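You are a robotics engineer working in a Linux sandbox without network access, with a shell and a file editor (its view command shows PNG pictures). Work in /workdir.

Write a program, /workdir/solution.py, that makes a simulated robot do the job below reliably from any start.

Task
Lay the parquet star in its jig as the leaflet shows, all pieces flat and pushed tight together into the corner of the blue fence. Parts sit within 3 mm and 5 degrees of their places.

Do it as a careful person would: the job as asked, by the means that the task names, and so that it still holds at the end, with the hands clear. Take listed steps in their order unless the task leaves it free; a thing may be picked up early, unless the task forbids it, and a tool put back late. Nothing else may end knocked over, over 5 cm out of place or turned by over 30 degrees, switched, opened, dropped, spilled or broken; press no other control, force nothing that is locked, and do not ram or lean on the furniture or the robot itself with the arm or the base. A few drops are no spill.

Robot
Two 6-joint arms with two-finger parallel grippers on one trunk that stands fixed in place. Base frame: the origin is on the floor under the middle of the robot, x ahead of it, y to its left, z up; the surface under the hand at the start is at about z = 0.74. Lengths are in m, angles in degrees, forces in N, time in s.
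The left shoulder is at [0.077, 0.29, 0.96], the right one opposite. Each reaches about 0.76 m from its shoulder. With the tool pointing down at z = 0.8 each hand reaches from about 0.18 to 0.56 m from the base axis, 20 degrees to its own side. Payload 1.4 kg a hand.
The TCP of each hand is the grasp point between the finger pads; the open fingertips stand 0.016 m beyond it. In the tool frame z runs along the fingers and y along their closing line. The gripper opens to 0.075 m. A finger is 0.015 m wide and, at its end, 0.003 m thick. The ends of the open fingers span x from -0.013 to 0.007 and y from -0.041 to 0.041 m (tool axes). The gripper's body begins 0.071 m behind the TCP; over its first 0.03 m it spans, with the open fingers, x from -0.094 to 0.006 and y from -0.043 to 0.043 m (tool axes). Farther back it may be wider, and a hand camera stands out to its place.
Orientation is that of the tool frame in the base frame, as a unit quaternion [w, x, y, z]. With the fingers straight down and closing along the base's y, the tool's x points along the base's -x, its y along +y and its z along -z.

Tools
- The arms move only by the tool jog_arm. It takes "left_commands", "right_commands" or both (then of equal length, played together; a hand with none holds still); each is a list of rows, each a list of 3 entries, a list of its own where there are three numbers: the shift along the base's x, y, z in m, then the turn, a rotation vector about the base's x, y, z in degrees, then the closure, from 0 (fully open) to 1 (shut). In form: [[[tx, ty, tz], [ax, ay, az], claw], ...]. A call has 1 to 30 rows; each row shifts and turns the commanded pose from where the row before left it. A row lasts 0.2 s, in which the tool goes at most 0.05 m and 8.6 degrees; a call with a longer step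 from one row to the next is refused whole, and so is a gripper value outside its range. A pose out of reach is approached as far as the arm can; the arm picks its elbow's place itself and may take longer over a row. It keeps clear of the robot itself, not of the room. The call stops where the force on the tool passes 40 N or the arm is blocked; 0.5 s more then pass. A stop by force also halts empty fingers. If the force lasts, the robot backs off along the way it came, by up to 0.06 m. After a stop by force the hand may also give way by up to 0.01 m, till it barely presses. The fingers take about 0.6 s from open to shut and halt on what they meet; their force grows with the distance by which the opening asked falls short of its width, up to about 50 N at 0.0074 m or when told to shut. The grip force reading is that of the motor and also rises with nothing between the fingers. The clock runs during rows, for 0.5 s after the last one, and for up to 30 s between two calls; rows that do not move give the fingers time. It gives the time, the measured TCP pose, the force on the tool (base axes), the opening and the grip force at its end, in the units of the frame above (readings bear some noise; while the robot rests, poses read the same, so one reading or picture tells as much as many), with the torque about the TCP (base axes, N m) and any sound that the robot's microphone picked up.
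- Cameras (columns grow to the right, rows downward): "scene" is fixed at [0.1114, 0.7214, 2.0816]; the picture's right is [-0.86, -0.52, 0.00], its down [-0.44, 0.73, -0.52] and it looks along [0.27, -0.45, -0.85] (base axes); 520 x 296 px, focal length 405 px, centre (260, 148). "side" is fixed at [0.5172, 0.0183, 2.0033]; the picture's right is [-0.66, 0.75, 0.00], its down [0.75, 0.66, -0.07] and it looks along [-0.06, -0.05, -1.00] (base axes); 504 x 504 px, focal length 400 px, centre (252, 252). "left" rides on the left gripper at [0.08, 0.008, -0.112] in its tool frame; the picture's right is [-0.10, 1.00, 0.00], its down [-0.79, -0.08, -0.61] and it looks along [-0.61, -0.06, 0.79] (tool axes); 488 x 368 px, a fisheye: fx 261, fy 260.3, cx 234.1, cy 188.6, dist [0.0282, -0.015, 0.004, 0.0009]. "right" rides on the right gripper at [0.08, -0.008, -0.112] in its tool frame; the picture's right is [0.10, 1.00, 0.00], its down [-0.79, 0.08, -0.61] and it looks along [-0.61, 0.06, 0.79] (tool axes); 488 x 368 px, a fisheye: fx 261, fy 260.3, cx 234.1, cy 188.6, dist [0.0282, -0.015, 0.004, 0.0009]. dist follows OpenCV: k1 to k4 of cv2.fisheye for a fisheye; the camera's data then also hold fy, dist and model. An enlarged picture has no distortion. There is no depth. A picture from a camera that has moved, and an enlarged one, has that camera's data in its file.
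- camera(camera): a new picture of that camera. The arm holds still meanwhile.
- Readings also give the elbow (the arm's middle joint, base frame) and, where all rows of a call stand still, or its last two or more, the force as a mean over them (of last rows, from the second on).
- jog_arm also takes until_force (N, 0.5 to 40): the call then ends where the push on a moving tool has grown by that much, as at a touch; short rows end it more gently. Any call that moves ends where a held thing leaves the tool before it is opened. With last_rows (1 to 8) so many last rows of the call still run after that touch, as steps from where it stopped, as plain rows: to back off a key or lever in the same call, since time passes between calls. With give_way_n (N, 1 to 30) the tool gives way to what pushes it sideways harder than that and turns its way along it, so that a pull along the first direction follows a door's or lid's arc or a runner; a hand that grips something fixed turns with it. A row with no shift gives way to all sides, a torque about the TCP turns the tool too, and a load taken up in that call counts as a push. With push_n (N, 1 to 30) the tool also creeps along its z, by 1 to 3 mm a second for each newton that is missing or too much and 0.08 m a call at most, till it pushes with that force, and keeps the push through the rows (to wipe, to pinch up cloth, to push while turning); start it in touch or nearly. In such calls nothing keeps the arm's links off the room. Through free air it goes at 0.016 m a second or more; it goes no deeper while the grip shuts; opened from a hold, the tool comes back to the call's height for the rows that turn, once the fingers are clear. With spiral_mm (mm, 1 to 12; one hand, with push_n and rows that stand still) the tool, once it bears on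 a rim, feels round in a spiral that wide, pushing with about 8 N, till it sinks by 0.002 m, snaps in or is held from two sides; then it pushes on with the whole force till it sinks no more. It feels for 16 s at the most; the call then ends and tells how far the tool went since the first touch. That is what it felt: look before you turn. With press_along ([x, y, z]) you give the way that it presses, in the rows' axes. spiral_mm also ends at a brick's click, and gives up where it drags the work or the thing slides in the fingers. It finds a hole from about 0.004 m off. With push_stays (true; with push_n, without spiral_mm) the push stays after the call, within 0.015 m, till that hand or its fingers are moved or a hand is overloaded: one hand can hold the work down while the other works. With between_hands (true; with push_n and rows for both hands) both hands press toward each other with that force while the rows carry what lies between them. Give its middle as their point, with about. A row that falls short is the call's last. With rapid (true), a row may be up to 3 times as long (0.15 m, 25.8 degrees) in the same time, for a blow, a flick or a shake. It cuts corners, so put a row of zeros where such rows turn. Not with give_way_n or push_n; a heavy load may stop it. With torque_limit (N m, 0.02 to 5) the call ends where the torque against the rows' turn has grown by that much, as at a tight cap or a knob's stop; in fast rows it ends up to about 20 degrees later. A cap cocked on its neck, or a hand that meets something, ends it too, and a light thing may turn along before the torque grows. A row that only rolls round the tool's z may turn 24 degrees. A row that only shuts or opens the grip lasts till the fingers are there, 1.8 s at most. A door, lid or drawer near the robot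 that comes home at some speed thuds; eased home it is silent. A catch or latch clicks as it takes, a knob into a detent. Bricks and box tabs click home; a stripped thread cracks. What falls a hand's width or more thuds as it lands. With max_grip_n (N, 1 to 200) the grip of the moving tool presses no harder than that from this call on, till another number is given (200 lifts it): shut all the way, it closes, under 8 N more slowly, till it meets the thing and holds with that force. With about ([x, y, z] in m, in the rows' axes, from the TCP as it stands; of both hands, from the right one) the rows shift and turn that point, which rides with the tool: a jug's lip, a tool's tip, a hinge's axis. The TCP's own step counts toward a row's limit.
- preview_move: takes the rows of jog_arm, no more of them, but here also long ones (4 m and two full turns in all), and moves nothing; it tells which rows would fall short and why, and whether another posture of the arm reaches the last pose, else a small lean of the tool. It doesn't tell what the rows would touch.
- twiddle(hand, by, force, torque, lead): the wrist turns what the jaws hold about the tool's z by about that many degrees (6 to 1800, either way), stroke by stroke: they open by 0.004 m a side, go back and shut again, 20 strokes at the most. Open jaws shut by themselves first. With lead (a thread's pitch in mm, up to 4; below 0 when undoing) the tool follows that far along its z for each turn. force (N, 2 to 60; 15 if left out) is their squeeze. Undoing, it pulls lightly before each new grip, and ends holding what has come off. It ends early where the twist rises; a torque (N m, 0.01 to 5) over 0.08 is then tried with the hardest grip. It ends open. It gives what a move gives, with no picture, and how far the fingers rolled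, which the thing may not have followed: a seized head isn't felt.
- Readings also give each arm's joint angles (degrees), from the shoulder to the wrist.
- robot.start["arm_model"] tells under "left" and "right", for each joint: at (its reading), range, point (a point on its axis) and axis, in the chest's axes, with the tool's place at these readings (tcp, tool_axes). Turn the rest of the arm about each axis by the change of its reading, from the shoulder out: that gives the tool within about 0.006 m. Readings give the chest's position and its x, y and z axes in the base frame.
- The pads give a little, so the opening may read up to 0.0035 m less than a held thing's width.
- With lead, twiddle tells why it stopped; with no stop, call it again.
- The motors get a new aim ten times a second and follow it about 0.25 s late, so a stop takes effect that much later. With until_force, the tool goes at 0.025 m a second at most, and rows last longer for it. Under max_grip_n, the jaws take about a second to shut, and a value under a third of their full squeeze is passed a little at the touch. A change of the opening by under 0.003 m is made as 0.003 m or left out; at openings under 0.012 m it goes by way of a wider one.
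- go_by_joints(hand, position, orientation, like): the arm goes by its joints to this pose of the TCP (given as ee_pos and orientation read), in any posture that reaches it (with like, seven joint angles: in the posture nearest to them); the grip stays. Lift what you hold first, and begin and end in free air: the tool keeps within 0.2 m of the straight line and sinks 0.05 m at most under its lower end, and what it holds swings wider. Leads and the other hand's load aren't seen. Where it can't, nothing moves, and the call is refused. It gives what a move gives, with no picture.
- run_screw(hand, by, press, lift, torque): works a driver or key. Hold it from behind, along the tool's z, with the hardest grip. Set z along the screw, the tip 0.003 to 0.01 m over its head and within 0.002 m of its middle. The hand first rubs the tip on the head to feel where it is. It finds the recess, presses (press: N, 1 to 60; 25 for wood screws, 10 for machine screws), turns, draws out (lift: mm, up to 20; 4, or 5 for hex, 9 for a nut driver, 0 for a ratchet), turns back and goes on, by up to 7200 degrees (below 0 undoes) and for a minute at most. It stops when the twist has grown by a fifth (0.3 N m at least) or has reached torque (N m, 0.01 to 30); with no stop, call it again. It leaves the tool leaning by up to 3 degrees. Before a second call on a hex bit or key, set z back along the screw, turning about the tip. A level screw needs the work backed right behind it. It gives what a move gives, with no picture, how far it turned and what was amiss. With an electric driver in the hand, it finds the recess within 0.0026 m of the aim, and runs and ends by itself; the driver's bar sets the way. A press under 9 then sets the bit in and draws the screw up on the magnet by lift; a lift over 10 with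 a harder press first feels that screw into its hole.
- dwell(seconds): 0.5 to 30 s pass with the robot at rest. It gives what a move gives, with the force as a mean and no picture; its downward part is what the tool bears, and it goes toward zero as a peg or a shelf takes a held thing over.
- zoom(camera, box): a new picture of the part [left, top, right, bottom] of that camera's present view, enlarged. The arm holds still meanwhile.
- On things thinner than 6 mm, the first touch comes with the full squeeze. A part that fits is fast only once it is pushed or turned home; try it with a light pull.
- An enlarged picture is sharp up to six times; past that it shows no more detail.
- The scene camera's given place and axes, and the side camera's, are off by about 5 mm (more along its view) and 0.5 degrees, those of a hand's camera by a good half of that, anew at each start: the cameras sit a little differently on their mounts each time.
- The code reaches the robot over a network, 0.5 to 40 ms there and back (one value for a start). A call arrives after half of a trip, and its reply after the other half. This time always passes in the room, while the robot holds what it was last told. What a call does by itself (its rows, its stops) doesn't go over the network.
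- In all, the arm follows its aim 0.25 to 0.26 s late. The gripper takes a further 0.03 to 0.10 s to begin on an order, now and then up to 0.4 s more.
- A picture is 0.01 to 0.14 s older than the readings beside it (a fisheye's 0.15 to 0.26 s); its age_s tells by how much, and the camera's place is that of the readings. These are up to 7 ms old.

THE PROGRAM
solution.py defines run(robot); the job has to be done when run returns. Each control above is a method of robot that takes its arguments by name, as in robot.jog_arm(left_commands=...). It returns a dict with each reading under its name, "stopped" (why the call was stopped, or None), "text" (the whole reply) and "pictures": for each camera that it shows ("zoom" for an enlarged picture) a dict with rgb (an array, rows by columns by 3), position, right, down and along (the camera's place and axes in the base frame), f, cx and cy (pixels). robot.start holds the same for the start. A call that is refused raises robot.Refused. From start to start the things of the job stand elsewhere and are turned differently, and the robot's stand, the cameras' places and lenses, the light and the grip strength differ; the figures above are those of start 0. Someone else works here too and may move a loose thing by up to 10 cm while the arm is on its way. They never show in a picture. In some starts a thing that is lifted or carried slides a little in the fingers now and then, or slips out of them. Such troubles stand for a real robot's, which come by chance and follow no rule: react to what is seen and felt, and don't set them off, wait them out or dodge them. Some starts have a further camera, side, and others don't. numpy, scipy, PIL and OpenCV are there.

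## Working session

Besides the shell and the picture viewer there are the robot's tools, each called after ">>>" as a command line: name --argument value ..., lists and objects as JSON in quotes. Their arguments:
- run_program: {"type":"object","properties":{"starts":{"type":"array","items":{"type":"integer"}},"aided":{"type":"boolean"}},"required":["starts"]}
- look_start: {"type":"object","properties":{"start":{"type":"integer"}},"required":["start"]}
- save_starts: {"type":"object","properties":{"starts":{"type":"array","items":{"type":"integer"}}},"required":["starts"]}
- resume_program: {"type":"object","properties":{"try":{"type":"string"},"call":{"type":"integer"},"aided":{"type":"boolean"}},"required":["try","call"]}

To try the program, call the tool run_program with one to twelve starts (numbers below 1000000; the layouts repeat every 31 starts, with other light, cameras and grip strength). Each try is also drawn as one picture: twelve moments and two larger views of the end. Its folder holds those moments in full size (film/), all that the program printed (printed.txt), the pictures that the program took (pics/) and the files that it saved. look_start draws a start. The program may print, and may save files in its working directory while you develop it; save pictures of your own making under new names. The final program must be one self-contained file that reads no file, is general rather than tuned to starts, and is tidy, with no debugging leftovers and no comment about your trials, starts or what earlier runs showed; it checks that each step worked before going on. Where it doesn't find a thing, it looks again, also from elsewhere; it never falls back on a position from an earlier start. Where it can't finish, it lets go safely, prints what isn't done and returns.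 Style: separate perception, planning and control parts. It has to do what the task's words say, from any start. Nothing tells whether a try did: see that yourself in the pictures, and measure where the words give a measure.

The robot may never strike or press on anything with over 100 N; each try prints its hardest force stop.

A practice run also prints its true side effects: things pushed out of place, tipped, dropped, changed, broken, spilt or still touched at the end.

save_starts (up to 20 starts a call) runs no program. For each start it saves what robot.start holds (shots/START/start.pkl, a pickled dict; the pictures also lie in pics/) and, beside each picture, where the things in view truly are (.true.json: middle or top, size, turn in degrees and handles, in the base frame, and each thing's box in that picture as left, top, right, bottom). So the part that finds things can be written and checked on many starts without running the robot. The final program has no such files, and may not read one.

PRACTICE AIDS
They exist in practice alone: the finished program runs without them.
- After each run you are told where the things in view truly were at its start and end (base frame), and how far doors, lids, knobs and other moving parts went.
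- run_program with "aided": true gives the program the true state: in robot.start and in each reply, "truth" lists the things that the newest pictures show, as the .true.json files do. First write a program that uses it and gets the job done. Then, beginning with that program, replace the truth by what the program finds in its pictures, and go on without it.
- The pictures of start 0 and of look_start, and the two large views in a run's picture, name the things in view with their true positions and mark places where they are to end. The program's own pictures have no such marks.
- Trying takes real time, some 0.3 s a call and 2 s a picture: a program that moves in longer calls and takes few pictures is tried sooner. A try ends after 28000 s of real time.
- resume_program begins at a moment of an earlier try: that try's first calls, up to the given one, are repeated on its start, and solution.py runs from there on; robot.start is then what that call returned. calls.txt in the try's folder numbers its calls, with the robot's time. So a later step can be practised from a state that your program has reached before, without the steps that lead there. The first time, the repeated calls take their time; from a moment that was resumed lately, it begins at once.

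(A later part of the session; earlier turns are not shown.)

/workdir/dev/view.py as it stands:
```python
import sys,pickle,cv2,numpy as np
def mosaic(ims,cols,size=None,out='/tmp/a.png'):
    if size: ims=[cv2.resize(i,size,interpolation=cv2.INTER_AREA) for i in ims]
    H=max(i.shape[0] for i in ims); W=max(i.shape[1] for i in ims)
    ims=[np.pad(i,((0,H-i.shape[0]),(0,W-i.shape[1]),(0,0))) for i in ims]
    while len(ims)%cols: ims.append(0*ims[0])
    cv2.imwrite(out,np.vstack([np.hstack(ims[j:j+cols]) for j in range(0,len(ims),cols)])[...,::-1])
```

>>> run_program --starts '[19,27,22,10,17,20]'

```text
start 19: the program ran to its end; ended at 164 s after 73 calls; force stops 0; side effects: none; picture: runs/024_start19/film.png
truly, at the start (base frame, m): maple diamond middle [0.345, 0.314, 0.749], turned 80.0 degrees; walnut diamond middle [0.34, -0.038, 0.749], turned -99.0 degrees; maple diamond middle [0.43, 0.353, 0.749], turned -86.0 degrees; walnut diamond middle [0.333, -0.177, 0.749], turned -108.0 degrees; maple diamond middle [0.327, -0.328, 0.749], turned 85.0 degrees; walnut diamond middle [0.334, 0.469, 0.749], turned 94.0 degrees; maple diamond middle [0.438, -0.294, 0.749], turned -100.0 degrees; walnut diamond middle [0.429, 0.484, 0.749], turned -81.0 degrees; oak square middle [0.533, 0.302, 0.749], turned -24.0 degrees; cherry triangle middle [0.788, 0.443, 0.749], turned -83.0 degrees; ash border strip middle [0.51, 0.638, 0.749], turned 10.0 degrees; oak square middle [0.525, -0.104, 0.749], turned -142.0 degrees; cherry triangle middle [0.527, -0.24, 0.749], turned -177.0 degrees; ash border strip middle [0.611, -0.228, 0.749], turned -93.0 degrees; oak square middle [0.513, 0.394, 0.749], turned 99.0 degrees; cherry triangle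 middle [0.521, 0.532, 0.749], turned -10.0 degrees
truly, at the end (base frame, m): maple diamond middle [0.345, 0.314, 0.749], turned 80.0 degrees; walnut diamond middle [0.34, -0.038, 0.749], turned -99.0 degrees; maple diamond middle [0.43, 0.353, 0.749], turned -86.0 degrees; walnut diamond middle [0.333, -0.177, 0.749], turned -108.0 degrees; maple diamond middle [0.327, -0.328, 0.749], turned 85.0 degrees; walnut diamond middle [0.334, 0.469, 0.749], turned 94.0 degrees; maple diamond middle [0.438, -0.294, 0.749], turned -100.0 degrees; walnut diamond middle [0.429, 0.484, 0.749], turned -81.0 degrees; oak square middle [0.533, 0.302, 0.749], turned -24.0 degrees; cherry triangle middle [0.762, 0.44, 0.759], turned -81.0 degrees; ash border strip middle [0.51, 0.638, 0.749], turned 10.0 degrees; oak square middle [0.525, -0.104, 0.749], turned -142.0 degrees; cherry triangle middle [0.527, -0.24, 0.749], turned -177.0 degrees; ash border strip middle [0.611, -0.228, 0.749], turned -93.0 degrees; oak square middle [0.513, 0.394, 0.749], turned 99.0 degrees; cherry triangle middle [0.521, 0.532, 0.749], turned -10.0 degrees
2 False

start 27: the program ran to its end; ended at 107 s after 46 calls; force stops 0; side effects: none; picture: runs/024_start27/film.png
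truly, at the start (base frame, m): maple diamond middle [0.345, 0.096, 0.749], turned -14.0 degrees; walnut diamond middle [0.336, -0.178, 0.749], turned 104.0 degrees; maple diamond middle [0.458, 0.112, 0.749], turned -83.0 degrees; walnut diamond middle [0.383, -0.344, 0.749], turned -171.0 degrees; maple diamond middle [0.35, -0.445, 0.749], turned 70.0 degrees; walnut diamond middle [0.326, 0.207, 0.749], turned 154.0 degrees; maple diamond middle [0.473, -0.55, 0.749], turned -165.0 degrees; walnut diamond middle [0.794, 0.231, 0.749], turned 144.0 degrees; oak square middle [0.544, 0.081, 0.749], turned -68.0 degrees; cherry triangle middle [0.627, 0.371, 0.749], turned -81.0 degrees; ash border strip middle [0.432, 0.373, 0.749], turned 95.0 degrees; oak square middle [0.692, -0.183, 0.749], turned 174.0 degrees; cherry triangle middle [0.512, -0.451, 0.749], turned -179.0 degrees; ash border strip middle [0.614, -0.395, 0.749], turned -97.0 degrees; oak square middle [0.34, 0.011, 0.749], turned -176.0 degrees; cherry triangle middle [0.52, 0.308, 0.749], turned 53.0 degrees
truly, at the end (base frame, m): maple diamond middle [0.345, 0.096, 0.749], turned -14.0 degrees; walnut diamond middle [0.336, -0.178, 0.749], turned 104.0 degrees; maple diamond middle [0.458, 0.112, 0.749], turned -83.0 degrees; walnut diamond middle [0.383, -0.344, 0.749], turned -171.0 degrees; maple diamond middle [0.35, -0.445, 0.749], turned 70.0 degrees; walnut diamond middle [0.326, 0.207, 0.749], turned 154.0 degrees; maple diamond middle [0.473, -0.55, 0.749], turned -165.0 degrees; walnut diamond middle [0.54, -0.05, 0.761], turned 69.0 degrees; oak square middle [0.544, 0.081, 0.749], turned -68.0 degrees; cherry triangle middle [0.627, 0.371, 0.749], turned -81.0 degrees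; ash border strip middle [0.432, 0.373, 0.749], turned 95.0 degrees; oak square middle [0.692, -0.183, 0.749], turned 174.0 degrees; cherry triangle middle [0.512, -0.451, 0.749], turned -179.0 degrees; ash border strip middle [0.614, -0.395, 0.749], turned -97.0 degrees; oak square middle [0.34, 0.011, 0.749], turned -176.0 degrees; cherry triangle middle [0.52, 0.308, 0.749], turned 53.0 degrees
1 True

start 22: the program ran to its end; ended at 313 s after 115 calls; force stops 0; side effects: none; picture: runs/024_start22/film.png
truly, at the start (base frame, m): maple diamond middle [0.249, 0.123, 0.749], turned -130.0 degrees; walnut diamond middle [0.25, -0.32, 0.749], turned 60.0 degrees; maple diamond middle [0.371, 0.107, 0.749], turned 176.0 degrees; walnut diamond middle [0.25, -0.195, 0.749], turned -71.0 degrees; maple diamond middle [0.274, -0.466, 0.749], turned 36.0 degrees; walnut diamond middle [0.243, 0.251, 0.749], turned -142.0 degrees; maple diamond middle [0.498, -0.591, 0.749], turned -161.0 degrees; walnut diamond middle [0.359, 0.229, 0.749], turned -101.0 degrees; oak square middle [0.409, 0.392, 0.749], turned -7.0 degrees; cherry triangle middle [0.787, 0.162, 0.749], turned -84.0 degrees; ash border strip middle [0.515, 0.205, 0.749], turned -90.0 degrees; oak square middle [0.411, -0.46, 0.749], turned 121.0 degrees; cherry triangle middle [0.662, -0.472, 0.749], turned -91.0 degrees; ash border strip middle [0.513, -0.408, 0.749], turned -84.0 degrees; oak square middle [0.446, 0.2, 0.749], turned 53.0 degrees; cherry triangle middle [0.316, 0.372, 0.749], turned 176.0 degrees
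truly, at the end (base frame, m): maple diamond middle [0.249, 0.123, 0.749], turned -130.0 degrees; walnut diamond middle [0.25, -0.32, 0.749], turned 60.0 degrees; maple diamond middle [0.371, 0.107, 0.749], turned 176.0 degrees; walnut diamond middle [0.25, -0.195, 0.749], turned -71.0 degrees; maple diamond middle [0.274, -0.466, 0.749], turned 36.0 degrees; walnut diamond middle [0.243, 0.251, 0.749], turned -142.0 degrees; maple diamond middle [0.498, -0.591, 0.749], turned -161.0 degrees; walnut diamond middle [0.359, 0.229, 0.749], turned -101.0 degrees; oak square middle [0.409, 0.392, 0.749], turned -7.0 degrees; cherry triangle middle [0.77, 0.163, 0.749], turned -86.0 degrees; ash border strip middle [0.515, 0.205, 0.749], turned -90.0 degrees; oak square middle [0.411, -0.46, 0.749], turned 121.0 degrees; cherry triangle middle [0.662, -0.472, 0.749], turned -91.0 degrees; ash border strip middle [0.513, -0.408, 0.749], turned -84.0 degrees; oak square middle [0.446, 0.2, 0.749], turned 53.0 degrees; cherry triangle middle [0.316, 0.372, 0.749], turned 176.0 degrees
9 True

start 10: the program ran to its end; ended at 110 s after 47 calls; force stops 0; side effects: none; picture: runs/024_start10/film.png
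truly, at the start (base frame, m): maple diamond middle [0.336, 0.18, 0.749], turned -83.0 degrees; walnut diamond middle [0.342, -0.224, 0.749], turned 90.0 degrees; maple diamond middle [0.524, 0.219, 0.749], turned -83.0 degrees; walnut diamond middle [0.417, -0.261, 0.749], turned -93.0 degrees; maple diamond middle [0.336, -0.361, 0.749], turned -84.0 degrees; walnut diamond middle [0.348, 0.321, 0.749], turned 149.0 degrees; maple diamond middle [0.464, -0.553, 0.749], turned -170.0 degrees; walnut diamond middle [0.451, 0.377, 0.749], turned -91.0 degrees; oak square middle [0.792, 0.345, 0.749], turned 91.0 degrees; cherry triangle middle [0.427, 0.214, 0.749], turned 166.0 degrees; ash border strip middle [0.605, 0.297, 0.749], turned -90.0 degrees; oak square middle [0.324, -0.032, 0.749], turned -104.0 degrees; cherry triangle middle [0.356, -0.475, 0.749], turned -85.0 degrees; ash border strip middle [0.617, -0.33, 0.749], turned 96.0 degrees; oak square middle [0.535, 0.321, 0.749], turned -71.0 degrees; cherry triangle middle [0.548, 0.488, 0.749], turned 19.0 degrees
truly, at the end (base frame, m): maple diamond middle [0.336, 0.18, 0.749], turned -83.0 degrees; walnut diamond middle [0.342, -0.224, 0.749], turned 90.0 degrees; maple diamond middle [0.524, 0.219, 0.749], turned -83.0 degrees; walnut diamond middle [0.417, -0.261, 0.749], turned -93.0 degrees; maple diamond middle [0.336, -0.361, 0.749], turned -84.0 degrees; walnut diamond middle [0.348, 0.321, 0.749], turned 149.0 degrees; maple diamond middle [0.464, -0.553, 0.749], turned -170.0 degrees; walnut diamond middle [0.451, 0.377, 0.749], turned -91.0 degrees; oak square middle [0.589, 0.067, 0.761], turned 90.0 degrees; cherry triangle middle [0.427, 0.214, 0.749], turned 166.0 degrees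; ash border strip middle [0.605, 0.297, 0.749], turned -90.0 degrees; oak square middle [0.324, -0.032, 0.749], turned -104.0 degrees; cherry triangle middle [0.356, -0.475, 0.749], turned -85.0 degrees; ash border strip middle [0.617, -0.33, 0.749], turned 96.0 degrees; oak square middle [0.535, 0.321, 0.749], turned -71.0 degrees; cherry triangle middle [0.548, 0.488, 0.749], turned 19.0 degrees
1 True

start 17: the program ran to its end; ended at 201 s after 82 calls; force stops 0; side effects: none; picture: runs/024_start17/film.png
truly, at the start (base frame, m): maple diamond middle [0.278, 0.115, 0.749], turned -72.0 degrees; walnut diamond middle [0.483, -0.143, 0.749], turned 63.0 degrees; maple diamond middle [0.309, 0.313, 0.749], turned -173.0 degrees; walnut diamond middle [0.381, -0.183, 0.749], turned -92.0 degrees; maple diamond middle [0.298, -0.185, 0.749], turned 114.0 degrees; walnut diamond middle [0.314, 0.534, 0.749], turned 57.0 degrees; maple diamond middle [0.35, -0.289, 0.749], turned 171.0 degrees; walnut diamond middle [0.389, 0.389, 0.749], turned -16.0 degrees; oak square middle [0.429, 0.245, 0.749], turned -91.0 degrees; cherry triangle middle [0.429, 0.463, 0.749], turned -179.0 degrees; ash border strip middle [0.565, 0.355, 0.749], turned -90.0 degrees; oak square middle [0.285, -0.052, 0.749], turned -127.0 degrees; cherry triangle middle [0.603, -0.461, 0.749], turned 29.0 degrees; ash border strip middle [0.565, -0.255, 0.749], turned -90.0 degrees; oak square middle [0.503, 0.346, 0.749], turned -104.0 degrees; cherry triangle middle [0.49, 0.545, 0.749], turned -91.0 degrees
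truly, at the end (base frame, m): maple diamond middle [0.278, 0.115, 0.749], turned -72.0 degrees; walnut diamond middle [0.483, -0.143, 0.749], turned 63.0 degrees; maple diamond middle [0.309, 0.313, 0.749], turned -173.0 degrees; walnut diamond middle [0.381, -0.183, 0.749], turned -92.0 degrees; maple diamond middle [0.298, -0.185, 0.749], turned 114.0 degrees; walnut diamond middle [0.314, 0.534, 0.749], turned 57.0 degrees; maple diamond middle [0.35, -0.289, 0.749], turned 171.0 degrees; walnut diamond middle [0.389, 0.389, 0.749], turned -16.0 degrees; oak square middle [0.429, 0.245, 0.749], turned -91.0 degrees; cherry triangle middle [0.429, 0.463, 0.749], turned -179.0 degrees; ash border strip middle [0.565, 0.355, 0.749], turned -90.0 degrees; oak square middle [0.285, -0.052, 0.749], turned -127.0 degrees; cherry triangle middle [0.603, -0.461, 0.749], turned 29.0 degrees; ash border strip middle [0.565, -0.255, 0.749], turned -90.0 degrees; oak square middle [0.503, 0.346, 0.749], turned -104.0 degrees; cherry triangle middle [0.49, 0.545, 0.749], turned -91.0 degrees
2 True

start 20: the program ran to its end; ended at 109 s after 46 calls; force stops 0; side effects: none; picture: runs/024_start20/film.png
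truly, at the start (base frame, m): maple diamond middle [0.302, 0.331, 0.749], turned -120.0 degrees; walnut diamond middle [0.388, -0.125, 0.749], turned -76.0 degrees; maple diamond middle [0.382, 0.35, 0.749], turned -89.0 degrees; walnut diamond middle [0.303, 0.02, 0.749], turned 65.0 degrees; maple diamond middle [0.269, -0.241, 0.749], turned -119.0 degrees; walnut diamond middle [0.345, 0.474, 0.749], turned 179.0 degrees; maple diamond middle [0.38, -0.218, 0.749], turned 3.0 degrees; walnut diamond middle [0.574, 0.607, 0.749], turned 6.0 degrees; oak square middle [0.477, 0.305, 0.749], turned -92.0 degrees; cherry triangle middle [0.419, 0.598, 0.749], turned -151.0 degrees; ash border strip middle [0.564, 0.419, 0.749], turned -95.0 degrees; oak square middle [0.487, -0.107, 0.749], turned -81.0 degrees; cherry triangle middle [0.474, -0.291, 0.749], turned -163.0 degrees; ash border strip middle [0.563, -0.27, 0.749], turned -89.0 degrees; oak square middle [0.492, 0.393, 0.749], turned -82.0 degrees; cherry triangle middle [0.755, 0.471, 0.749], turned -168.0 degrees
truly, at the end (base frame, m): maple diamond middle [0.302, 0.331, 0.749], turned -120.0 degrees; walnut diamond middle [0.388, -0.125, 0.749], turned -76.0 degrees; maple diamond middle [0.382, 0.35, 0.749], turned -89.0 degrees; walnut diamond middle [0.303, 0.02, 0.749], turned 65.0 degrees; maple diamond middle [0.269, -0.241, 0.749], turned -119.0 degrees; walnut diamond middle [0.345, 0.474, 0.749], turned 179.0 degrees; maple diamond middle [0.38, -0.218, 0.749], turned 3.0 degrees; walnut diamond middle [0.574, 0.607, 0.749], turned 6.0 degrees; oak square middle [0.477, 0.305, 0.749], turned -92.0 degrees; cherry triangle middle [0.419, 0.598, 0.749], turned -151.0 degrees; ash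 border strip middle [0.564, 0.419, 0.749], turned -95.0 degrees; oak square middle [0.487, -0.107, 0.749], turned -81.0 degrees; cherry triangle middle [0.474, -0.291, 0.749], turned -163.0 degrees; ash border strip middle [0.563, -0.27, 0.749], turned -89.0 degrees; oak square middle [0.492, 0.393, 0.749], turned -82.0 degrees; cherry triangle middle [0.755, 0.471, 0.749], turned -168.0 degrees
1 True
```

```bash
cd /workdir; for s in 19 22 27 10 17 20; do echo "--- $s"; sed -n '/=====/,$p' runs/024_start$s/log.txt | grep -vE "pic .*[0-9] +$|fetch|picked True" | sed -E 's/^ *[0-9]+ +//; s/tip \[[^]]*\] //; s/([0-9]\.[0-9])[0-9]/\1/g; s/  +/ /g' | cut -c1-130 | head -$([ $s = 22 ] && echo 22 || echo 14); done
```

```text
--- 19
===== t19 736 20
DRAG left t19 (786,429,-84) (797,435,795 h25 t65 r-90) open 75 by [-90. -16.] gain 68.9 expect (703,414,-84)
stroke lag [2.7 0.3 5.8] F [ 4.3 0.8 -0.9]
pic 29 l seen 1 0.6 +t20(777,422,40)
pic 30 l seen 2 0.6 J0.8 LOST r5 0.7 t19 moved 59 t20 moved 5
pushed (759,432,-77) miss [55.9 18.3] 6.5 | 
pic 32 l seen 1 0.6 t19 moved 10
pic 33 l seen 1 0.7 t20 moved 13
--- 22
===== t3 743 20
DRAG left t3 (791,148,-85) (799,142,796 h-32 t69 r90) open 75 by [-90. 16.] gain 69.1 expect (708,163,-85)
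stroke lag [ 0.2 1.3 -2.3] F [ 4.6 -1.3 -3.2]
pic 16 l seen 1 0.9 t3 moved 88
pushed (796,148,-84) miss [ 88.4 -15.3] 0.7 | 
DRAG left t3 (797,147,-84) (806,140,796 h-32 t69 r90) open 75 by [-90. 16.] gain 69.1 expect (715,162,-84)
stroke lag [-0.1 0.8 -1.9] F [ 4.5 -0.9 -4.1]
pic 19 l seen 1 0.9 t3 moved 81
pushed (795,147,-84) miss [ 80.5 -15.0] -0.2 | 
DRAG left t3 (795,147,-84) (804,140,796 h-32 t69 r90) open 75 by [-90. 16.] gain 69.1 expect (713,161,-84)
stroke lag [-0.0 1.4 -2.7] F [ 4.9 -1. -3.7]
pic 22 l seen 1 0.9 t3 moved 82
pushed (794,147,-84) miss [ 81.1 -14.0] 0.0 | 
DRAG left t3 (794,147,-84) (803,140,796 h-32 t69 r90) open 75 by [-90. 16.] gain 69.1 expect (711,162,-84)
stroke lag [ 0.0 1.2 -2.7] F [ 4. -1. -2.2]
pic 25 l seen 1 0.9 t3 moved 82
pushed (793,147,-85) miss [ 81.0 -14.4] -0.2 | 
DRAG left t3 (793,147,-85) (801,140,796 h-32 t69 r90) open 75 by [-90. 16.] gain 69.1 expect (710,162,-85)
stroke lag [ 0.5 2.3 -3.0] F [ 5.2 -0.2 -3.4]
pic 28 l seen 1 0.9 +t20(790,148,-85)
pic 29 l seen 2 0.9 t3 moved 81
pushed (790,148,-85) miss [ 79.5 -13.3] -0.5 | 
--- 27
===== w6 732 20
DRAG left w6 (789,220,143) (800,215,795 h-21 t65 r90) open 75 by [-90. 16.] gain 64.5 expect (706,235,143)
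stroke lag [ 4.9 -0.5 12.7] F [ 4.5 -1.1 0.6]
pushed (709,232,142) miss [ 2.9 -2.5] -0.8 | 
CARRY left w6 (709,232,142) (713,231,749 h-16 t45 r0) open 57 -> (-102,-74,67) final cost 0.8
lower True [ 0.3 -0.5 -0.0] F [-8.5 -0.1 1.6]
pic 17 l seen 2 0.6 J0.8 held 0.9 [ 1.3 -0.0 -2.0] -0.9
lower True [-2.4 1.1 0.2] F [-5.5 2.9 1.6]
carried True off [-1.1 2.2] 1.2
--- 10
===== s7 721 20
DRAG left s7 (780,356,2) (795,353,794 h-6 t61 r90) open 75 by [-86. -31.] gain 51.8 expect (701,327,2)
stroke lag [ 6.9 1.2 14.0] F [ 5.4 1.2 -1.2]
pic 16 l seen 4 0.7 J0.8 s7 moved 14
pushed (714,332,-4) miss [12.7 4.7] -6.3 | 
CARRY left s7 (714,332,-4) (718,332,749 h-4 t45 r0) open 73 -> (-55,-55,0) final cost 0.7
lower True [-0.3 0.7 2.5 ] F [-0.1 -0.4 0.3]
pic 17 l seen 1 0.6 J0.6 held 0.8 [ 1.8 -0.0 -3.4] 0.6
lower True [-1. 0.2 1.2 ] F [-0.8 -0.8 0.7]
carried True off [ 1.5 -0.1] -0.2
--- 17
===== r2 717 20
DRAG left r2 (775,344,3) (791,343,794 h3 t61 r-90) open 75 by [-74. -43.] gain 45.6 expect (708,305,3)
stroke lag [5.0 1.9 8.6] F [ 4.2 1. -1.7]
pic 26 l seen 2 0.7 J0.7 r2 moved 45
pushed (746,330,3) miss [38.0 24.4] 0.5 | 
CARRY left r2 (746,330,3) (732,329,749 h3 t45 r0) open 46 -> (-209,-186,-114) STAGE cost 8.3
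lower True [-0.9 0.9 0.9] F [-6.8 0.6 0.9]
pic 27 l seen 3 0.6 s6 moved 13 r13 moved 4 held 0.6 [ 0.4 0.9 -1.9] -0.4
lower True [-0.4 1.8 -0.1] F [-0.7 0.3 1.2]
pic 28 l seen 7 0.7 J0.8 r2 moved 5 s6 moved 13 r13 moved 6
carried True off [-5.3 3.2] 0.1
CARRY left r2 (380,-15,-115) (382,-10,758 h-115 t-15 r0) open 46 -> (-33,-130,90) final cost 2.7
lower True [-1.6 0.6 1.4] F [-1.8 2.8 2.2]
pic 29 l seen 0 0.0 held 0.5 [-2.6 0.4 4.1] -2.8
--- 20
===== s15 701 20
DRAG right s15 (746,-150,14) (764,-147,792 h7 t55 r90) open 75 by [-67. 0.] gain 37.1 expect (686,-150,14)
stroke lag [ 7.1 0.5 12.1] F [5.5 0.6 0.2]
pic 16 r seen 1 0.8 s15 moved 6
pushed (692,-152,14) miss [ 6.2 -1.5] -0.6 | 
CARRY right s15 (692,-152,14) (682,-154,749 h14 t45 r0) open 73 -> (-70,-79,0) final cost 3.4
lower True [-0.3 -0.2 1.2] F [-3.9 -0.5 1.9]
pic 17 r seen 4 0.8 J0.8 held 0.9 [ 2.3 0.4 -1.6] -0.4
lower True [-1.2 -1.1 1.4] F [0.2 0.4 1.1]
carried True off [-2.4 0.3] -0.7
```

```bash
cd /workdir; python - <<'E'
import sys,cv2; sys.path[:0]=['/workdir/dev']
from view import mosaic
L=[(19,28),(19,29),(19,31),(22,15),(22,16),(17,29)]
ims=[cv2.imread('/workdir/runs/024_start%d/%d.jpg'%k)[...,::-1].copy() for k in L]
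for im,n in zip(ims,L): cv2.putText(im,str(n),(4,14),0,.5,(255,255,0),1)
mosaic(ims,3)
E
for s in 19 17; do grep -E " pic " runs/024_start$s/log.txt | head -27 | tail -16| sed -E 's/^ *[0-9]+ +//; s/tip \[[^]]*\] //' | grep -E "\+|LOST" | cut -c1-120; done
```

```text
pic 12 r seen 8 0.83  +m16(324,-335,85) +w17(331,-184,71) +t18(436,-419,-53)
pic 27 l seen 3 0.78 J0.82 +t19(785,428,-84)
pic 12 r seen 11 0.75 J0.66 +m15(299,-187,113) +m16(349,-291,170) +w17(381,-185,87) +t18(395,-438,-71)
pic 24 l seen 6 0.78  +t19(489,541,-91)
```

View /tmp/a.png

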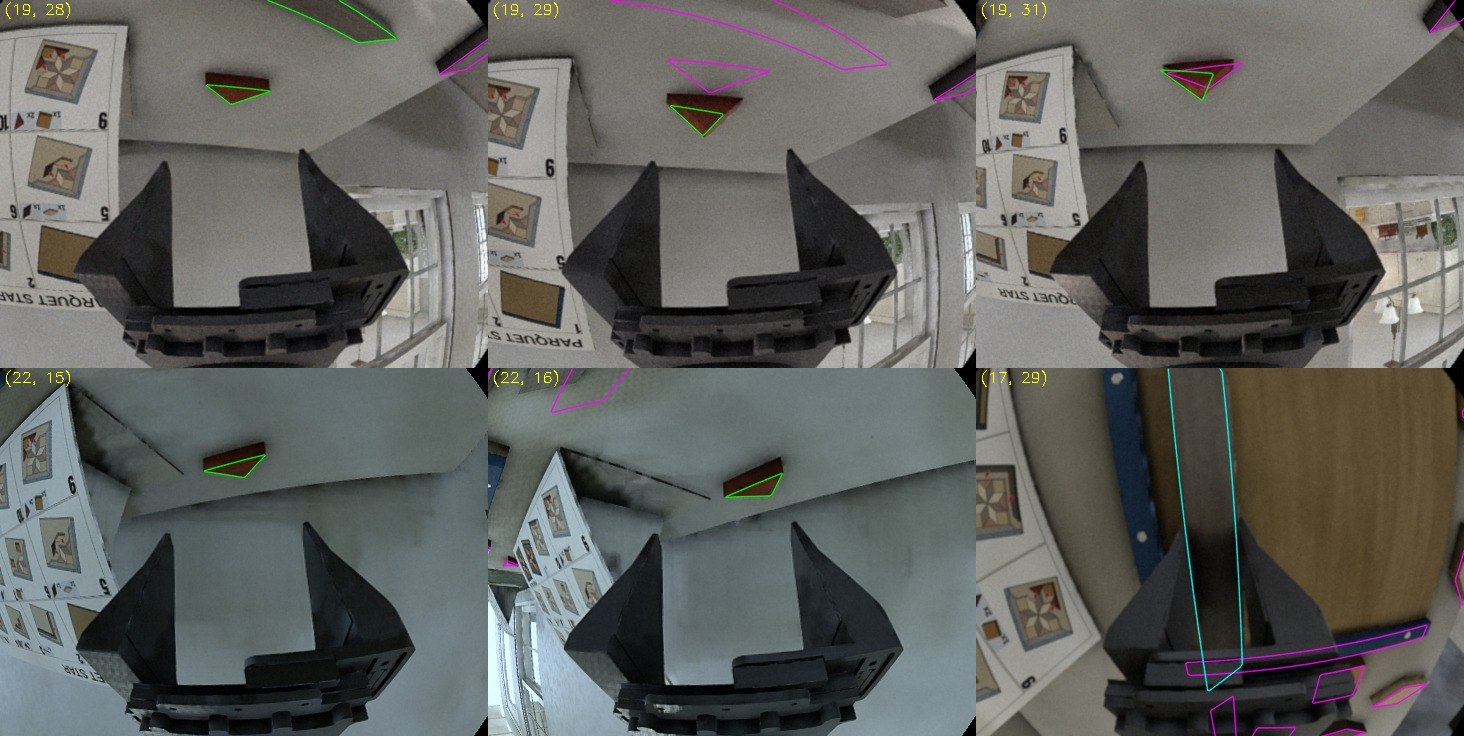

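```bash
cd /workdir; wc -l src/*.py; cat src/a_geometry.py src/b_robot.py
```

```text
   281 src/a_geometry.py
   152 src/b_robot.py
   252 src/c_vision.py
   456 src/d_world.py
   110 src/e_slide.py
   489 src/f_plan.py
   152 src/g_control.py
   277 src/h_job.py
  2169 total
"""Lays the parquet star in its jig.

The hand cameras find the jig and the twenty pieces and calibrate the arms on the way. Each piece
is then carried to just short of its place, in the leaflet's order, and pushed home with the
fingertips. Every step is looked at afterwards and repeated if it did not work.

Parts: geometry, the robot's shape, perception, planning, control, and the job itself.
"""
import itertools
import os
from collections import Counter
from dataclasses import dataclass

os.environ.setdefault("OPENBLAS_NUM_THREADS", "1")

import cv2
import numpy as np
from scipy import sparse

cv2.setNumThreads(1)

# ======================================================================================
# Geometry: frames, polygons, the pieces and the pattern
# ======================================================================================

MM = 1e-3
DEG = np.pi / 180

TABLE = 0.74
BOARD = TABLE + 12 * MM
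THICKNESS = 19 * MM
SIDE = 55 * MM
SLANT = SIDE / np.sqrt(2)
BORDER = 28 * MM
FIELD = 2 * SIDE + 2 * SLANT
PANEL = FIELD + 2 * BORDER
PLAY = 0.2 * MM
BOARD_REACH = 265 * MM
FENCE_WIDTH = 19 * MM
FENCE_HEIGHT = 10 * MM


def turn(axis, angle):
    """Rotation matrices about a coordinate axis, for one angle or an array of them."""
    angle = np.asarray(angle, float)
    i, j = (axis + 1) % 3, (axis + 2) % 3
    out = np.zeros(angle.shape + (3, 3))
    out[..., axis, axis] = 1
    out[..., i, i] = out[..., j, j] = np.cos(angle)
    out[..., j, i] = np.sin(angle)
    out[..., i, j] = -out[..., j, i]
    return out


def frame(position=(0, 0, 0), rotation=np.eye(3)):
    position, rotation = np.asarray(position, float), np.asarray(rotation, float)
    out = np.zeros(np.broadcast_shapes(position.shape[:-1], rotation.shape[:-2]) + (4, 4))
    out[..., :3, :3], out[..., :3, 3], out[..., 3, 3] = rotation, position, 1
    return out


def inverse(frames):
    back = frames[..., :3, :3].swapaxes(-1, -2)
    return frame(-(back @ frames[..., :3, 3:])[..., 0], back)


def apply(frames, points):
    return points @ frames[..., :3, :3].swapaxes(-1, -2) + frames[..., None, :3, 3]


def nudge(twist):
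    """The frames that are shifted by the first three numbers and turned a little by the others."""
    return frame(twist[..., :3], turn(0, twist[..., 3]) @ turn(1, twist[..., 4]) @ turn(2, twist[..., 5]))


def rotation_vector(rotation):
    spin = (rotation - rotation.T)[[2, 0, 1], [1, 2, 0]] / 2
    sine = np.linalg.norm(spin)
    return spin * np.arctan2(sine, (np.trace(rotation) - 1) / 2) / max(sine, 1e-12)


def lying(pose, level):
    """The frame of something that lies at pose (x, y, yaw) on a surface at this level."""
    pose = np.asarray(pose, float)
    out = frame(rotation=turn(2, pose[..., 2]))
    out[..., :2, 3], out[..., 2, 3] = pose[..., :2], level
    return out


def flat_pose(frames):
    yaw = np.arctan2(frames[..., 1, 0], frames[..., 0, 0])
    return np.concatenate([frames[..., :2, 3], yaw[..., None]], -1)


def wrap(angle, period=2 * np.pi):
    return (angle + period / 2) % period - period / 2


def direction(angle):
    return np.stack([np.cos(angle), np.sin(angle)], -1)


def bearing(vector):
    return np.arctan2(vector[..., 1], vector[..., 0])


def length(vector):
    return np.sqrt((vector * vector).sum(-1))


def cross(a, b):
    return a[..., 0] * b[..., 1] - a[..., 1] * b[..., 0]


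def rotated(points, angle):
    cos, sin = np.cos(angle), np.sin(angle)
    x, y = points[..., 0], points[..., 1]
    return np.stack([cos * x - sin * y, sin * x + cos * y], -1)


def placed(points, pose):
    """Plane points of a thing's own frame, seen from the frame in which it lies at pose."""
    pose = np.asarray(pose, float)
    return rotated(points, pose[..., None, 2]) + pose[..., None, :2]


def compose(outer, inner):
    inner = np.asarray(inner, float)
    return np.concatenate([rotated(inner[..., :2], outer[2]) + outer[:2], inner[..., 2:] + outer[2]], -1)


def relative(outer, pose):
    pose = np.asarray(pose, float)
    return np.concatenate([rotated(pose[..., :2] - outer[:2], -outer[2]), pose[..., 2:] - outer[2]], -1)


def box(x0, x1, y0, y1):
    return np.array([(x0, y0), (x1, y0), (x1, y1), (x0, y1)], float)


def normals(polygon):
    """Outward normals of an anticlockwise polygon; side i runs from corner i to the next."""
    sides = np.roll(polygon, -1, -2) - polygon
    return sides[..., ::-1] * (1, -1) / length(sides)[..., None]


def outside(points, polygon):
    """How far points lie outside a convex polygon's farthest side line; negative inside."""
    across = normals(polygon)
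    return (points @ across.T - (across * polygon).sum(1)).max(-1)


def gap(a, b):
    """The widest gap between convex polygons along one of their normals; negative on overlap."""
    def one_way(p, q):
        across = normals(p)
        return ((q @ across.swapaxes(-1, -2)).min(-2) - (across * p).sum(-1)).max(-1)
    return np.maximum(one_way(a, b), one_way(b, a))


def least_gap(polygons, others, far=40 * MM):
    """For each quadrilateral its gap to the nearest of the others, up to `far`."""
    flat = polygons.reshape(-1, 4, 2)
    middles = flat.mean(1)
    sizes = length(flat - middles[:, None]).max(1)
    gaps = np.full(len(flat), far)
    for other in others:
        close = outside(middles, other) < gaps + sizes
        gaps[close] = np.minimum(gaps[close], gap(flat[close], other))
    return gaps.reshape(polygons.shape[:-2])


def inset(polygon, by):
    after = normals(polygon)
    before = np.roll(after, 1, 0)
    return polygon - by * (after + before) / (1 + (after * before).sum(1))[:, None]


def along(path, step):
    """Evenly spread points on a polyline, with their tangents and the lengths of their legs."""
    points, tangents, legs = [], [], []
    for start, end in zip(path, path[1:]):
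        leg = length(end - start)
        count = max(int(leg > MM), round(leg / step))
        points += list(start + np.outer((np.arange(count) + 0.5) / count, end - start))
        tangents += [(end - start) / leg] * count
        legs += [leg] * count
    return np.array(points), np.array(tangents), np.array(legs)


def closed(polygon):
    return np.vstack([polygon, polygon[:1]])


def raised(points, z):
    return np.concatenate([points, np.broadcast_to(z, points.shape[:-1])[..., None]], -1)


def prism_planes(polygon, low, high):
    """The six planes (normal, -offset) that bound a prism over a quadrilateral."""
    across = normals(polygon)
    walls = np.c_[across, np.zeros(4), -(across * polygon).sum(1)]
    return np.vstack([walls, (0, 0, 1, -high), (0, 0, -1, low)])


class Shape:
    """A rigid thing made of prisms. The last ones, all equally high, show its colour on top.

    A colour is (brightness, red against green, yellow against blue) in logarithms, with the
    table as zero.
    """

    def __init__(self, name, prisms, colour, period, step=4 * MM):
        self.name, self.colour, self.period = name, np.array(colour, np.float32), period
        self.outline, _, self.height = prisms[-1]
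        self.planes = np.array([prism_planes(*prism) for prism in prisms])
        self.radius = max(length(polygon).max() for polygon, _, _ in prisms)
        self.area = cross(self.outline, np.roll(self.outline, -1, 0)).sum() / 2
        edges = [along(raised(closed(polygon), z), step) for polygon, *heights in prisms for z in heights]
        self.edge_points, self.edge_tangents, legs = map(np.concatenate, zip(*edges))
        self.edge_weights = (2 + legs / (60 * MM)) * step / legs
        tops = [polygon for polygon, _, high in prisms if high == self.height]
        rims = [along(closed(polygon), 2 * step) for polygon in tops]
        self.rim, tangents, legs = map(np.concatenate, zip(*rims))
        self.rim_bearings, self.rim_weights = bearing(tangents) + np.pi / 2, 1 + 80 * MM / legs
        core = np.vstack([along(closed(inset(polygon, 4 * MM)), 3 * step)[0] for polygon in tops])
        self.core = core[np.min([outside(core, polygon) for polygon in tops], 0) < -3.9 * MM]


def piece_shape(name, corners, colour, period, step=4 * MM):
    return Shape(name, [(inset(np.array(corners), PLAY), 0, THICKNESS)], colour, period, step)


LONG, SHORT = SIDE * direction(np.pi / 8)
RHOMB = [(LONG, 0), (0, SHORT), (-LONG, 0), (0, -SHORT)]
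MAPLE = piece_shape("maple diamond", RHOMB, (0.0, 0.25, 0.52), np.pi)
WALNUT = piece_shape("walnut diamond", RHOMB, (-1.03, 0.59, 0.54), np.pi)
SQUARE = piece_shape("oak square", box(-SIDE / 2, SIDE / 2, -SIDE / 2, SIDE / 2), (-0.36, 0.6, 1.12), np.pi / 2)
APEX = 2 * SLANT / 3 - PLAY
TRIANGLE = piece_shape("cherry triangle", [(-SLANT, -SLANT / 3), (SLANT, -SLANT / 3), (PLAY, APEX), (-PLAY, APEX)],
                       (-0.76, 1.5, 1.09), 2 * np.pi)
STRIP = piece_shape("ash strip", [(-PANEL / 2, -BORDER / 2), (PANEL / 2, -BORDER / 2), (FIELD / 2, BORDER / 2),
                                  (-FIELD / 2, BORDER / 2)], (-0.52, 0.13, 0.13), 2 * np.pi, 6 * MM)
PIECE_SHAPES = (MAPLE, WALNUT, SQUARE, TRIANGLE, STRIP)
PIECES_PER_SHAPE = 4
HALF_TURN = np.array([0, 0, np.pi])

# The jig's frame has its origin in the fence's inner corner; the board lies toward -x and -y.
BOARD_OUTLINE = box(-BOARD_REACH, FENCE_WIDTH, -BOARD_REACH, FENCE_WIDTH)
FENCES = (box(0, FENCE_WIDTH, -BOARD_REACH, FENCE_WIDTH), box(-BOARD_REACH, 0, 0, FENCE_WIDTH))
JIG = Shape("jig", [(BOARD_OUTLINE, 0, BOARD - TABLE)]
            + [(fence, BOARD - TABLE, BOARD - TABLE + FENCE_HEIGHT) for fence in FENCES],
            (-0.75, -0.8, -0.97), 2 * np.pi, 8 * MM)

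# The leaflet leans away from the robot; its frame is at the middle of its lower edge.
LEAFLET_WIDTH, LEAFLET_HEIGHT, LEAFLET_SLOPE = 0.42, 0.297, 60 * DEG


class Slot:
    """A piece's place in the pattern, given by its bearing from the star's middle."""

    def __init__(self, shape, degrees, leeway=0.0):
        angle = degrees * DEG
        distance, yaw = {STRIP: ((FIELD + BORDER) / 2, angle + np.pi / 2),
                         TRIANGLE: (FIELD / 2 - SLANT / 3, angle + np.pi / 2),
                         SQUARE: ((FIELD - SIDE) / np.sqrt(2), 0)}.get(shape, (LONG, angle))
        self.shape, self.leeway = shape, leeway
        self.pose = np.r_[(distance * direction(angle) - PANEL / 2) * (1 - PLAY / BORDER), yaw]


# The leaflet's order. The left triangle is left a little out until the two diamonds after it are
# in, since the second of them slides in between it and the first.
SLOTS = [Slot(STRIP, 0), Slot(STRIP, 90),
         Slot(SQUARE, 45), Slot(TRIANGLE, 0), Slot(TRIANGLE, 90, leeway=12 * MM),
         Slot(MAPLE, 22.5), Slot(WALNUT, 67.5),
         Slot(MAPLE, 112.5), Slot(WALNUT, -22.5),
         Slot(SQUARE, -45), Slot(SQUARE, 135),
         Slot(WALNUT, 157.5), Slot(MAPLE, -67.5),
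         Slot(MAPLE, -157.5), Slot(WALNUT, -112.5),
         Slot(SQUARE, -135), Slot(TRIANGLE, -90), Slot(TRIANGLE, 180),
         Slot(STRIP, -90), Slot(STRIP, 180)]
from a_geometry import *

# ======================================================================================
# The robot's shape: arm kinematics and the gripper
# ======================================================================================

HANDS = {"left": 1, "right": -1}
SHOULDER_OFFSET, UPPER_ARM, FOREARM, WRIST = 0.02, 0.264, 0.2523, 0.0739
ELBOW_STRAIGHT = 13.76 * DEG
WRIST_TO_TCP = np.array([0.044, 0, 0.1663])
JOINT_LOW = np.array([-120, -80, 30, -83, 8, -112]) * DEG
JOINT_HIGH = np.array([120, 110, 168, 83, 172, 112]) * DEG

# The robot keeps two balls (x, y, z, radius) that ride on each hand off its trunk, a box.
HAND_BALLS = np.array([(-41, 0, -72, 151), (125, 0, -118, 67)]) * MM
TRUNK_CORNER = np.array([0.1, 0.387, 0.81])
TIGHTEST_FOLD = 152 * DEG

MAX_OPENING = 75 * MM
TIP = 16 * MM
# A finger's sections from the tip back: z, x of its back, x of its camera side, thickness.
FINGER = np.array([(16, -6.5, 6, 2.3), (-11, -27, 6, 7.1), (-50, -58, 6, 24), (-70, -94, 6, 28)]) * MM
# The lines (x, y beyond the pad, z) along which the hand's camera sees a finger's outline.
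FINGER_OUTLINE = [np.array(line) * MM for line in ([(5.5, 2.5, 14), (5.5, 7.1, -11), (5.5, 16, -32)],
                                                   [(-7.2, 0, 14), (-19.9, 0, -1), (-42.4, 0, -36)],
                                                   [(5.6, 0, 15), (5.6, 2, 15)])]
# Boxes (x0, x1, y0, y1, z0, z1) round the finger rail, the motor and the camera.
GRIPPER_BOXES = np.array([(-94, 8, -52, 52, -88, -53), (-76, -12, -32, 32, -170, -88),
                          (74, 102, -22, 22, -136, -108)]) * MM


def shoulder(hand):
    return np.array([0.06, 0.3 * HANDS[hand], 0.96])


def forward(hand, joints):
    """The tool frames for these joint angles."""
    side = HANDS[hand]
    swing, lift, elbow, bend, sway, roll = np.moveaxis(joints, -1, 0)
    forearm, pitch = lift + elbow - ELBOW_STRAIGHT, lift + elbow + bend
    out = SHOULDER_OFFSET + UPPER_ARM * np.sin(lift) + FOREARM * np.sin(forearm) + WRIST * np.sin(pitch)
    up = UPPER_ARM * np.cos(lift) + FOREARM * np.cos(forearm) + WRIST * np.cos(pitch)
    wrist = shoulder(hand) + np.stack([out * np.cos(swing), -side * out * np.sin(swing), up], -1)
    rotation = turn(2, -side * swing) @ turn(1, pitch) @ turn(0, side * (np.pi / 2 - sway)) @ turn(2, -side * roll)
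    return frame(wrist + rotation @ WRIST_TO_TCP, rotation)


def backward(hand, tools):
    """The joint angles for these tool frames, elbow up. Out of reach, the elbow is straight."""
    side = HANDS[hand]
    wrist = tools[..., :3, 3] - tools[..., :3, :3] @ WRIST_TO_TCP - shoulder(hand)
    azimuth = bearing(wrist)
    local = turn(2, -azimuth) @ tools[..., :3, :3]
    pitch = np.arctan2(local[..., 0, 2], local[..., 2, 2]) % (2 * np.pi)
    local = turn(1, -pitch) @ local
    sway = np.arctan2(-local[..., 1, 2], local[..., 2, 2])
    roll = np.arctan2(-local[..., 0, 1], local[..., 0, 0])
    out = length(wrist[..., :2]) - SHOULDER_OFFSET - WRIST * np.sin(pitch)
    up = wrist[..., 2] - WRIST * np.cos(pitch)
    fold = np.arccos(np.clip((out**2 + up**2 - UPPER_ARM**2 - FOREARM**2) / (2 * UPPER_ARM * FOREARM), -1, 1))
    lift = np.arctan2(out, up) - np.arctan2(FOREARM * np.sin(fold), UPPER_ARM + FOREARM * np.cos(fold))
    elbow = fold + ELBOW_STRAIGHT
    return np.stack([-side * azimuth, lift, elbow, pitch - lift - elbow, np.pi / 2 - side * sway, -side * roll], -1)


def joint_room(joints):
    """The angle left to the nearest joint limit; negative if out of reach."""
    return np.minimum(joints - JOINT_LOW, JOINT_HIGH - joints).min(-1)


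def arm_room(hand, joints):
    """Like joint_room, but the hand also has to stay off the trunk and its own shoulder."""
    balls = abs(apply(forward(hand, joints), HAND_BALLS[:, :3]))
    off_trunk = (length(np.maximum(balls - TRUNK_CORNER, 0)) - HAND_BALLS[:, 3]).min(-1)
    return np.min([joint_room(joints), off_trunk / FOREARM, TIGHTEST_FOLD + joints[..., 1] - joints[..., 2]], 0)


def within_limits(joints):
    """The nearest joint angles in range; an arm that is too straight is drawn in along itself."""
    fold = np.maximum(JOINT_LOW[2] - joints[..., 2:3], 0)
    return np.clip(joints + fold * (0, -0.5, 1, -0.5, 0, 0), JOINT_LOW, JOINT_HIGH)


def posture(tip, heading, tilt=0.0, roll=0.0):
    """The fingertips are at tip and point down but for a tilt toward heading. At no roll the
    camera looks along the heading and the fingers close across it."""
    return np.stack(np.broadcast_arrays(*np.moveaxis(np.asarray(tip, float), -1, 0), heading, tilt, roll), -1)


def tool_frame(postures):
    rotation = turn(2, postures[..., 3]) @ turn(1, np.pi - postures[..., 4]) @ turn(2, postures[..., 5])
    return frame(postures[..., :3] - TIP * rotation[..., 2], rotation)


def upright_posture(tool):
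    """A tool frame's posture, with no roll wherever the fingers close nearly level."""
    pointing = tool[:3, 2]
    heading = bearing(tool[:3, 1]) - np.pi / 2 if abs(tool[2, 1]) < 0.15 else bearing(pointing)
    tilt = np.arctan2(pointing[:2] @ direction(heading), -pointing[2])
    rest = (turn(2, heading) @ turn(1, np.pi - tilt)).T @ tool[:3, :3]
    return posture(fingertips(tool), heading, tilt, bearing(rest[:, 0]))


def fingertips(tools):
    return tools[..., :3, 3] + TIP * tools[..., :3, 2]


def read_tool(reading, hand):
    w, *axis = reading[hand + "_orientation"]
    size = max(np.linalg.norm(axis), 1e-12)
    return frame(reading[hand + "_ee_pos"], cv2.Rodrigues(np.array(axis) / size * 2 * np.arctan2(size, w))[0])


def finger_corners(opening):
    """The corners of the fingers' sections in the tool frame, as (finger, section, corner, xyz)."""
    corners = np.array([[(back, 0, z), (front, 0, z), (front, thick, z), (back, FINGER[0, 3], z)]
                        for z, back, front, thick in FINGER])
    corners = corners + np.multiply.outer(opening, (0, 0.5, 0))[..., None, None, :]
    return np.stack([corners, corners * (1, -1, 1)], -4)


def finger_prints(postures, openings, level):
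    """Quadrilaterals round what the fingers have below a level, and whether they have any."""
    tools = tool_frame(postures)[..., None, None, :, :]
    tips, roots = np.moveaxis(apply(tools, finger_corners(openings)[..., :2, :, :]), -3, 0)
    share = np.clip((level - tips[..., 2:]) / np.maximum(roots[..., 2:] - tips[..., 2:], MM), 0, 1.6)
    points = np.concatenate([tips, tips + share * (roots - tips)], -2)
    ways = direction(postures[..., 3, None, None] + np.array([45, 135, 225, 315]) * DEG)
    extent = ways @ points[..., :2].swapaxes(-1, -2) - (points[..., None, :, 2] > level + 1e-6)
    corners = np.take_along_axis(points[..., :2], extent.argmax(-1)[..., None], -2)
    return corners + 0.1 * MM * ways, tips[..., 2].min(-1) < level


def box_points(x0, x1, y0, y1, z0, z1):
    sides = [np.linspace(a, b, 2 + int((b - a) / 0.025)) for a, b in ((x0, x1), (y0, y1), (z0, z1))]
    return np.array([p for p in itertools.product(*sides) if p[0] == x1 or p[1] in (y0, y1) or p[2] == z1])


BODY_POINTS = np.vstack([box_points(*part) for part in GRIPPER_BOXES])
HULL_POINTS = np.vstack([list(itertools.product(*part.reshape(3, 2))) for part in GRIPPER_BOXES]
                        + [finger_corners(MAX_OPENING)[:, 0].reshape(-1, 3)])


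def gripper_planes(opening, margin=2 * MM):
    """Six planes round each part of the gripper that hides things from its camera."""
    parts = [prism_planes(box(-0.1, 0.012, -0.075, 0.075), -0.2, -0.062)]
    for side, (near, far) in itertools.product((1, -1), zip(FINGER[:2], FINGER[[1, 3]])):
        slope = (far - near) / (far[0] - near[0])
        back, outer = near[1] - slope[1] * near[0], near[3] - slope[3] * near[0]
        parts.append([(0, 0, 1, -near[0]), (0, 0, -1, far[0]), (1, 0, 0, -near[2]), (0, -side, 0, opening / 2),
                      (-1, 0, slope[1], back), (0, side, -slope[3], -outer - opening / 2)])
    return np.array(parts, float) - (0, 0, 0, margin)
```

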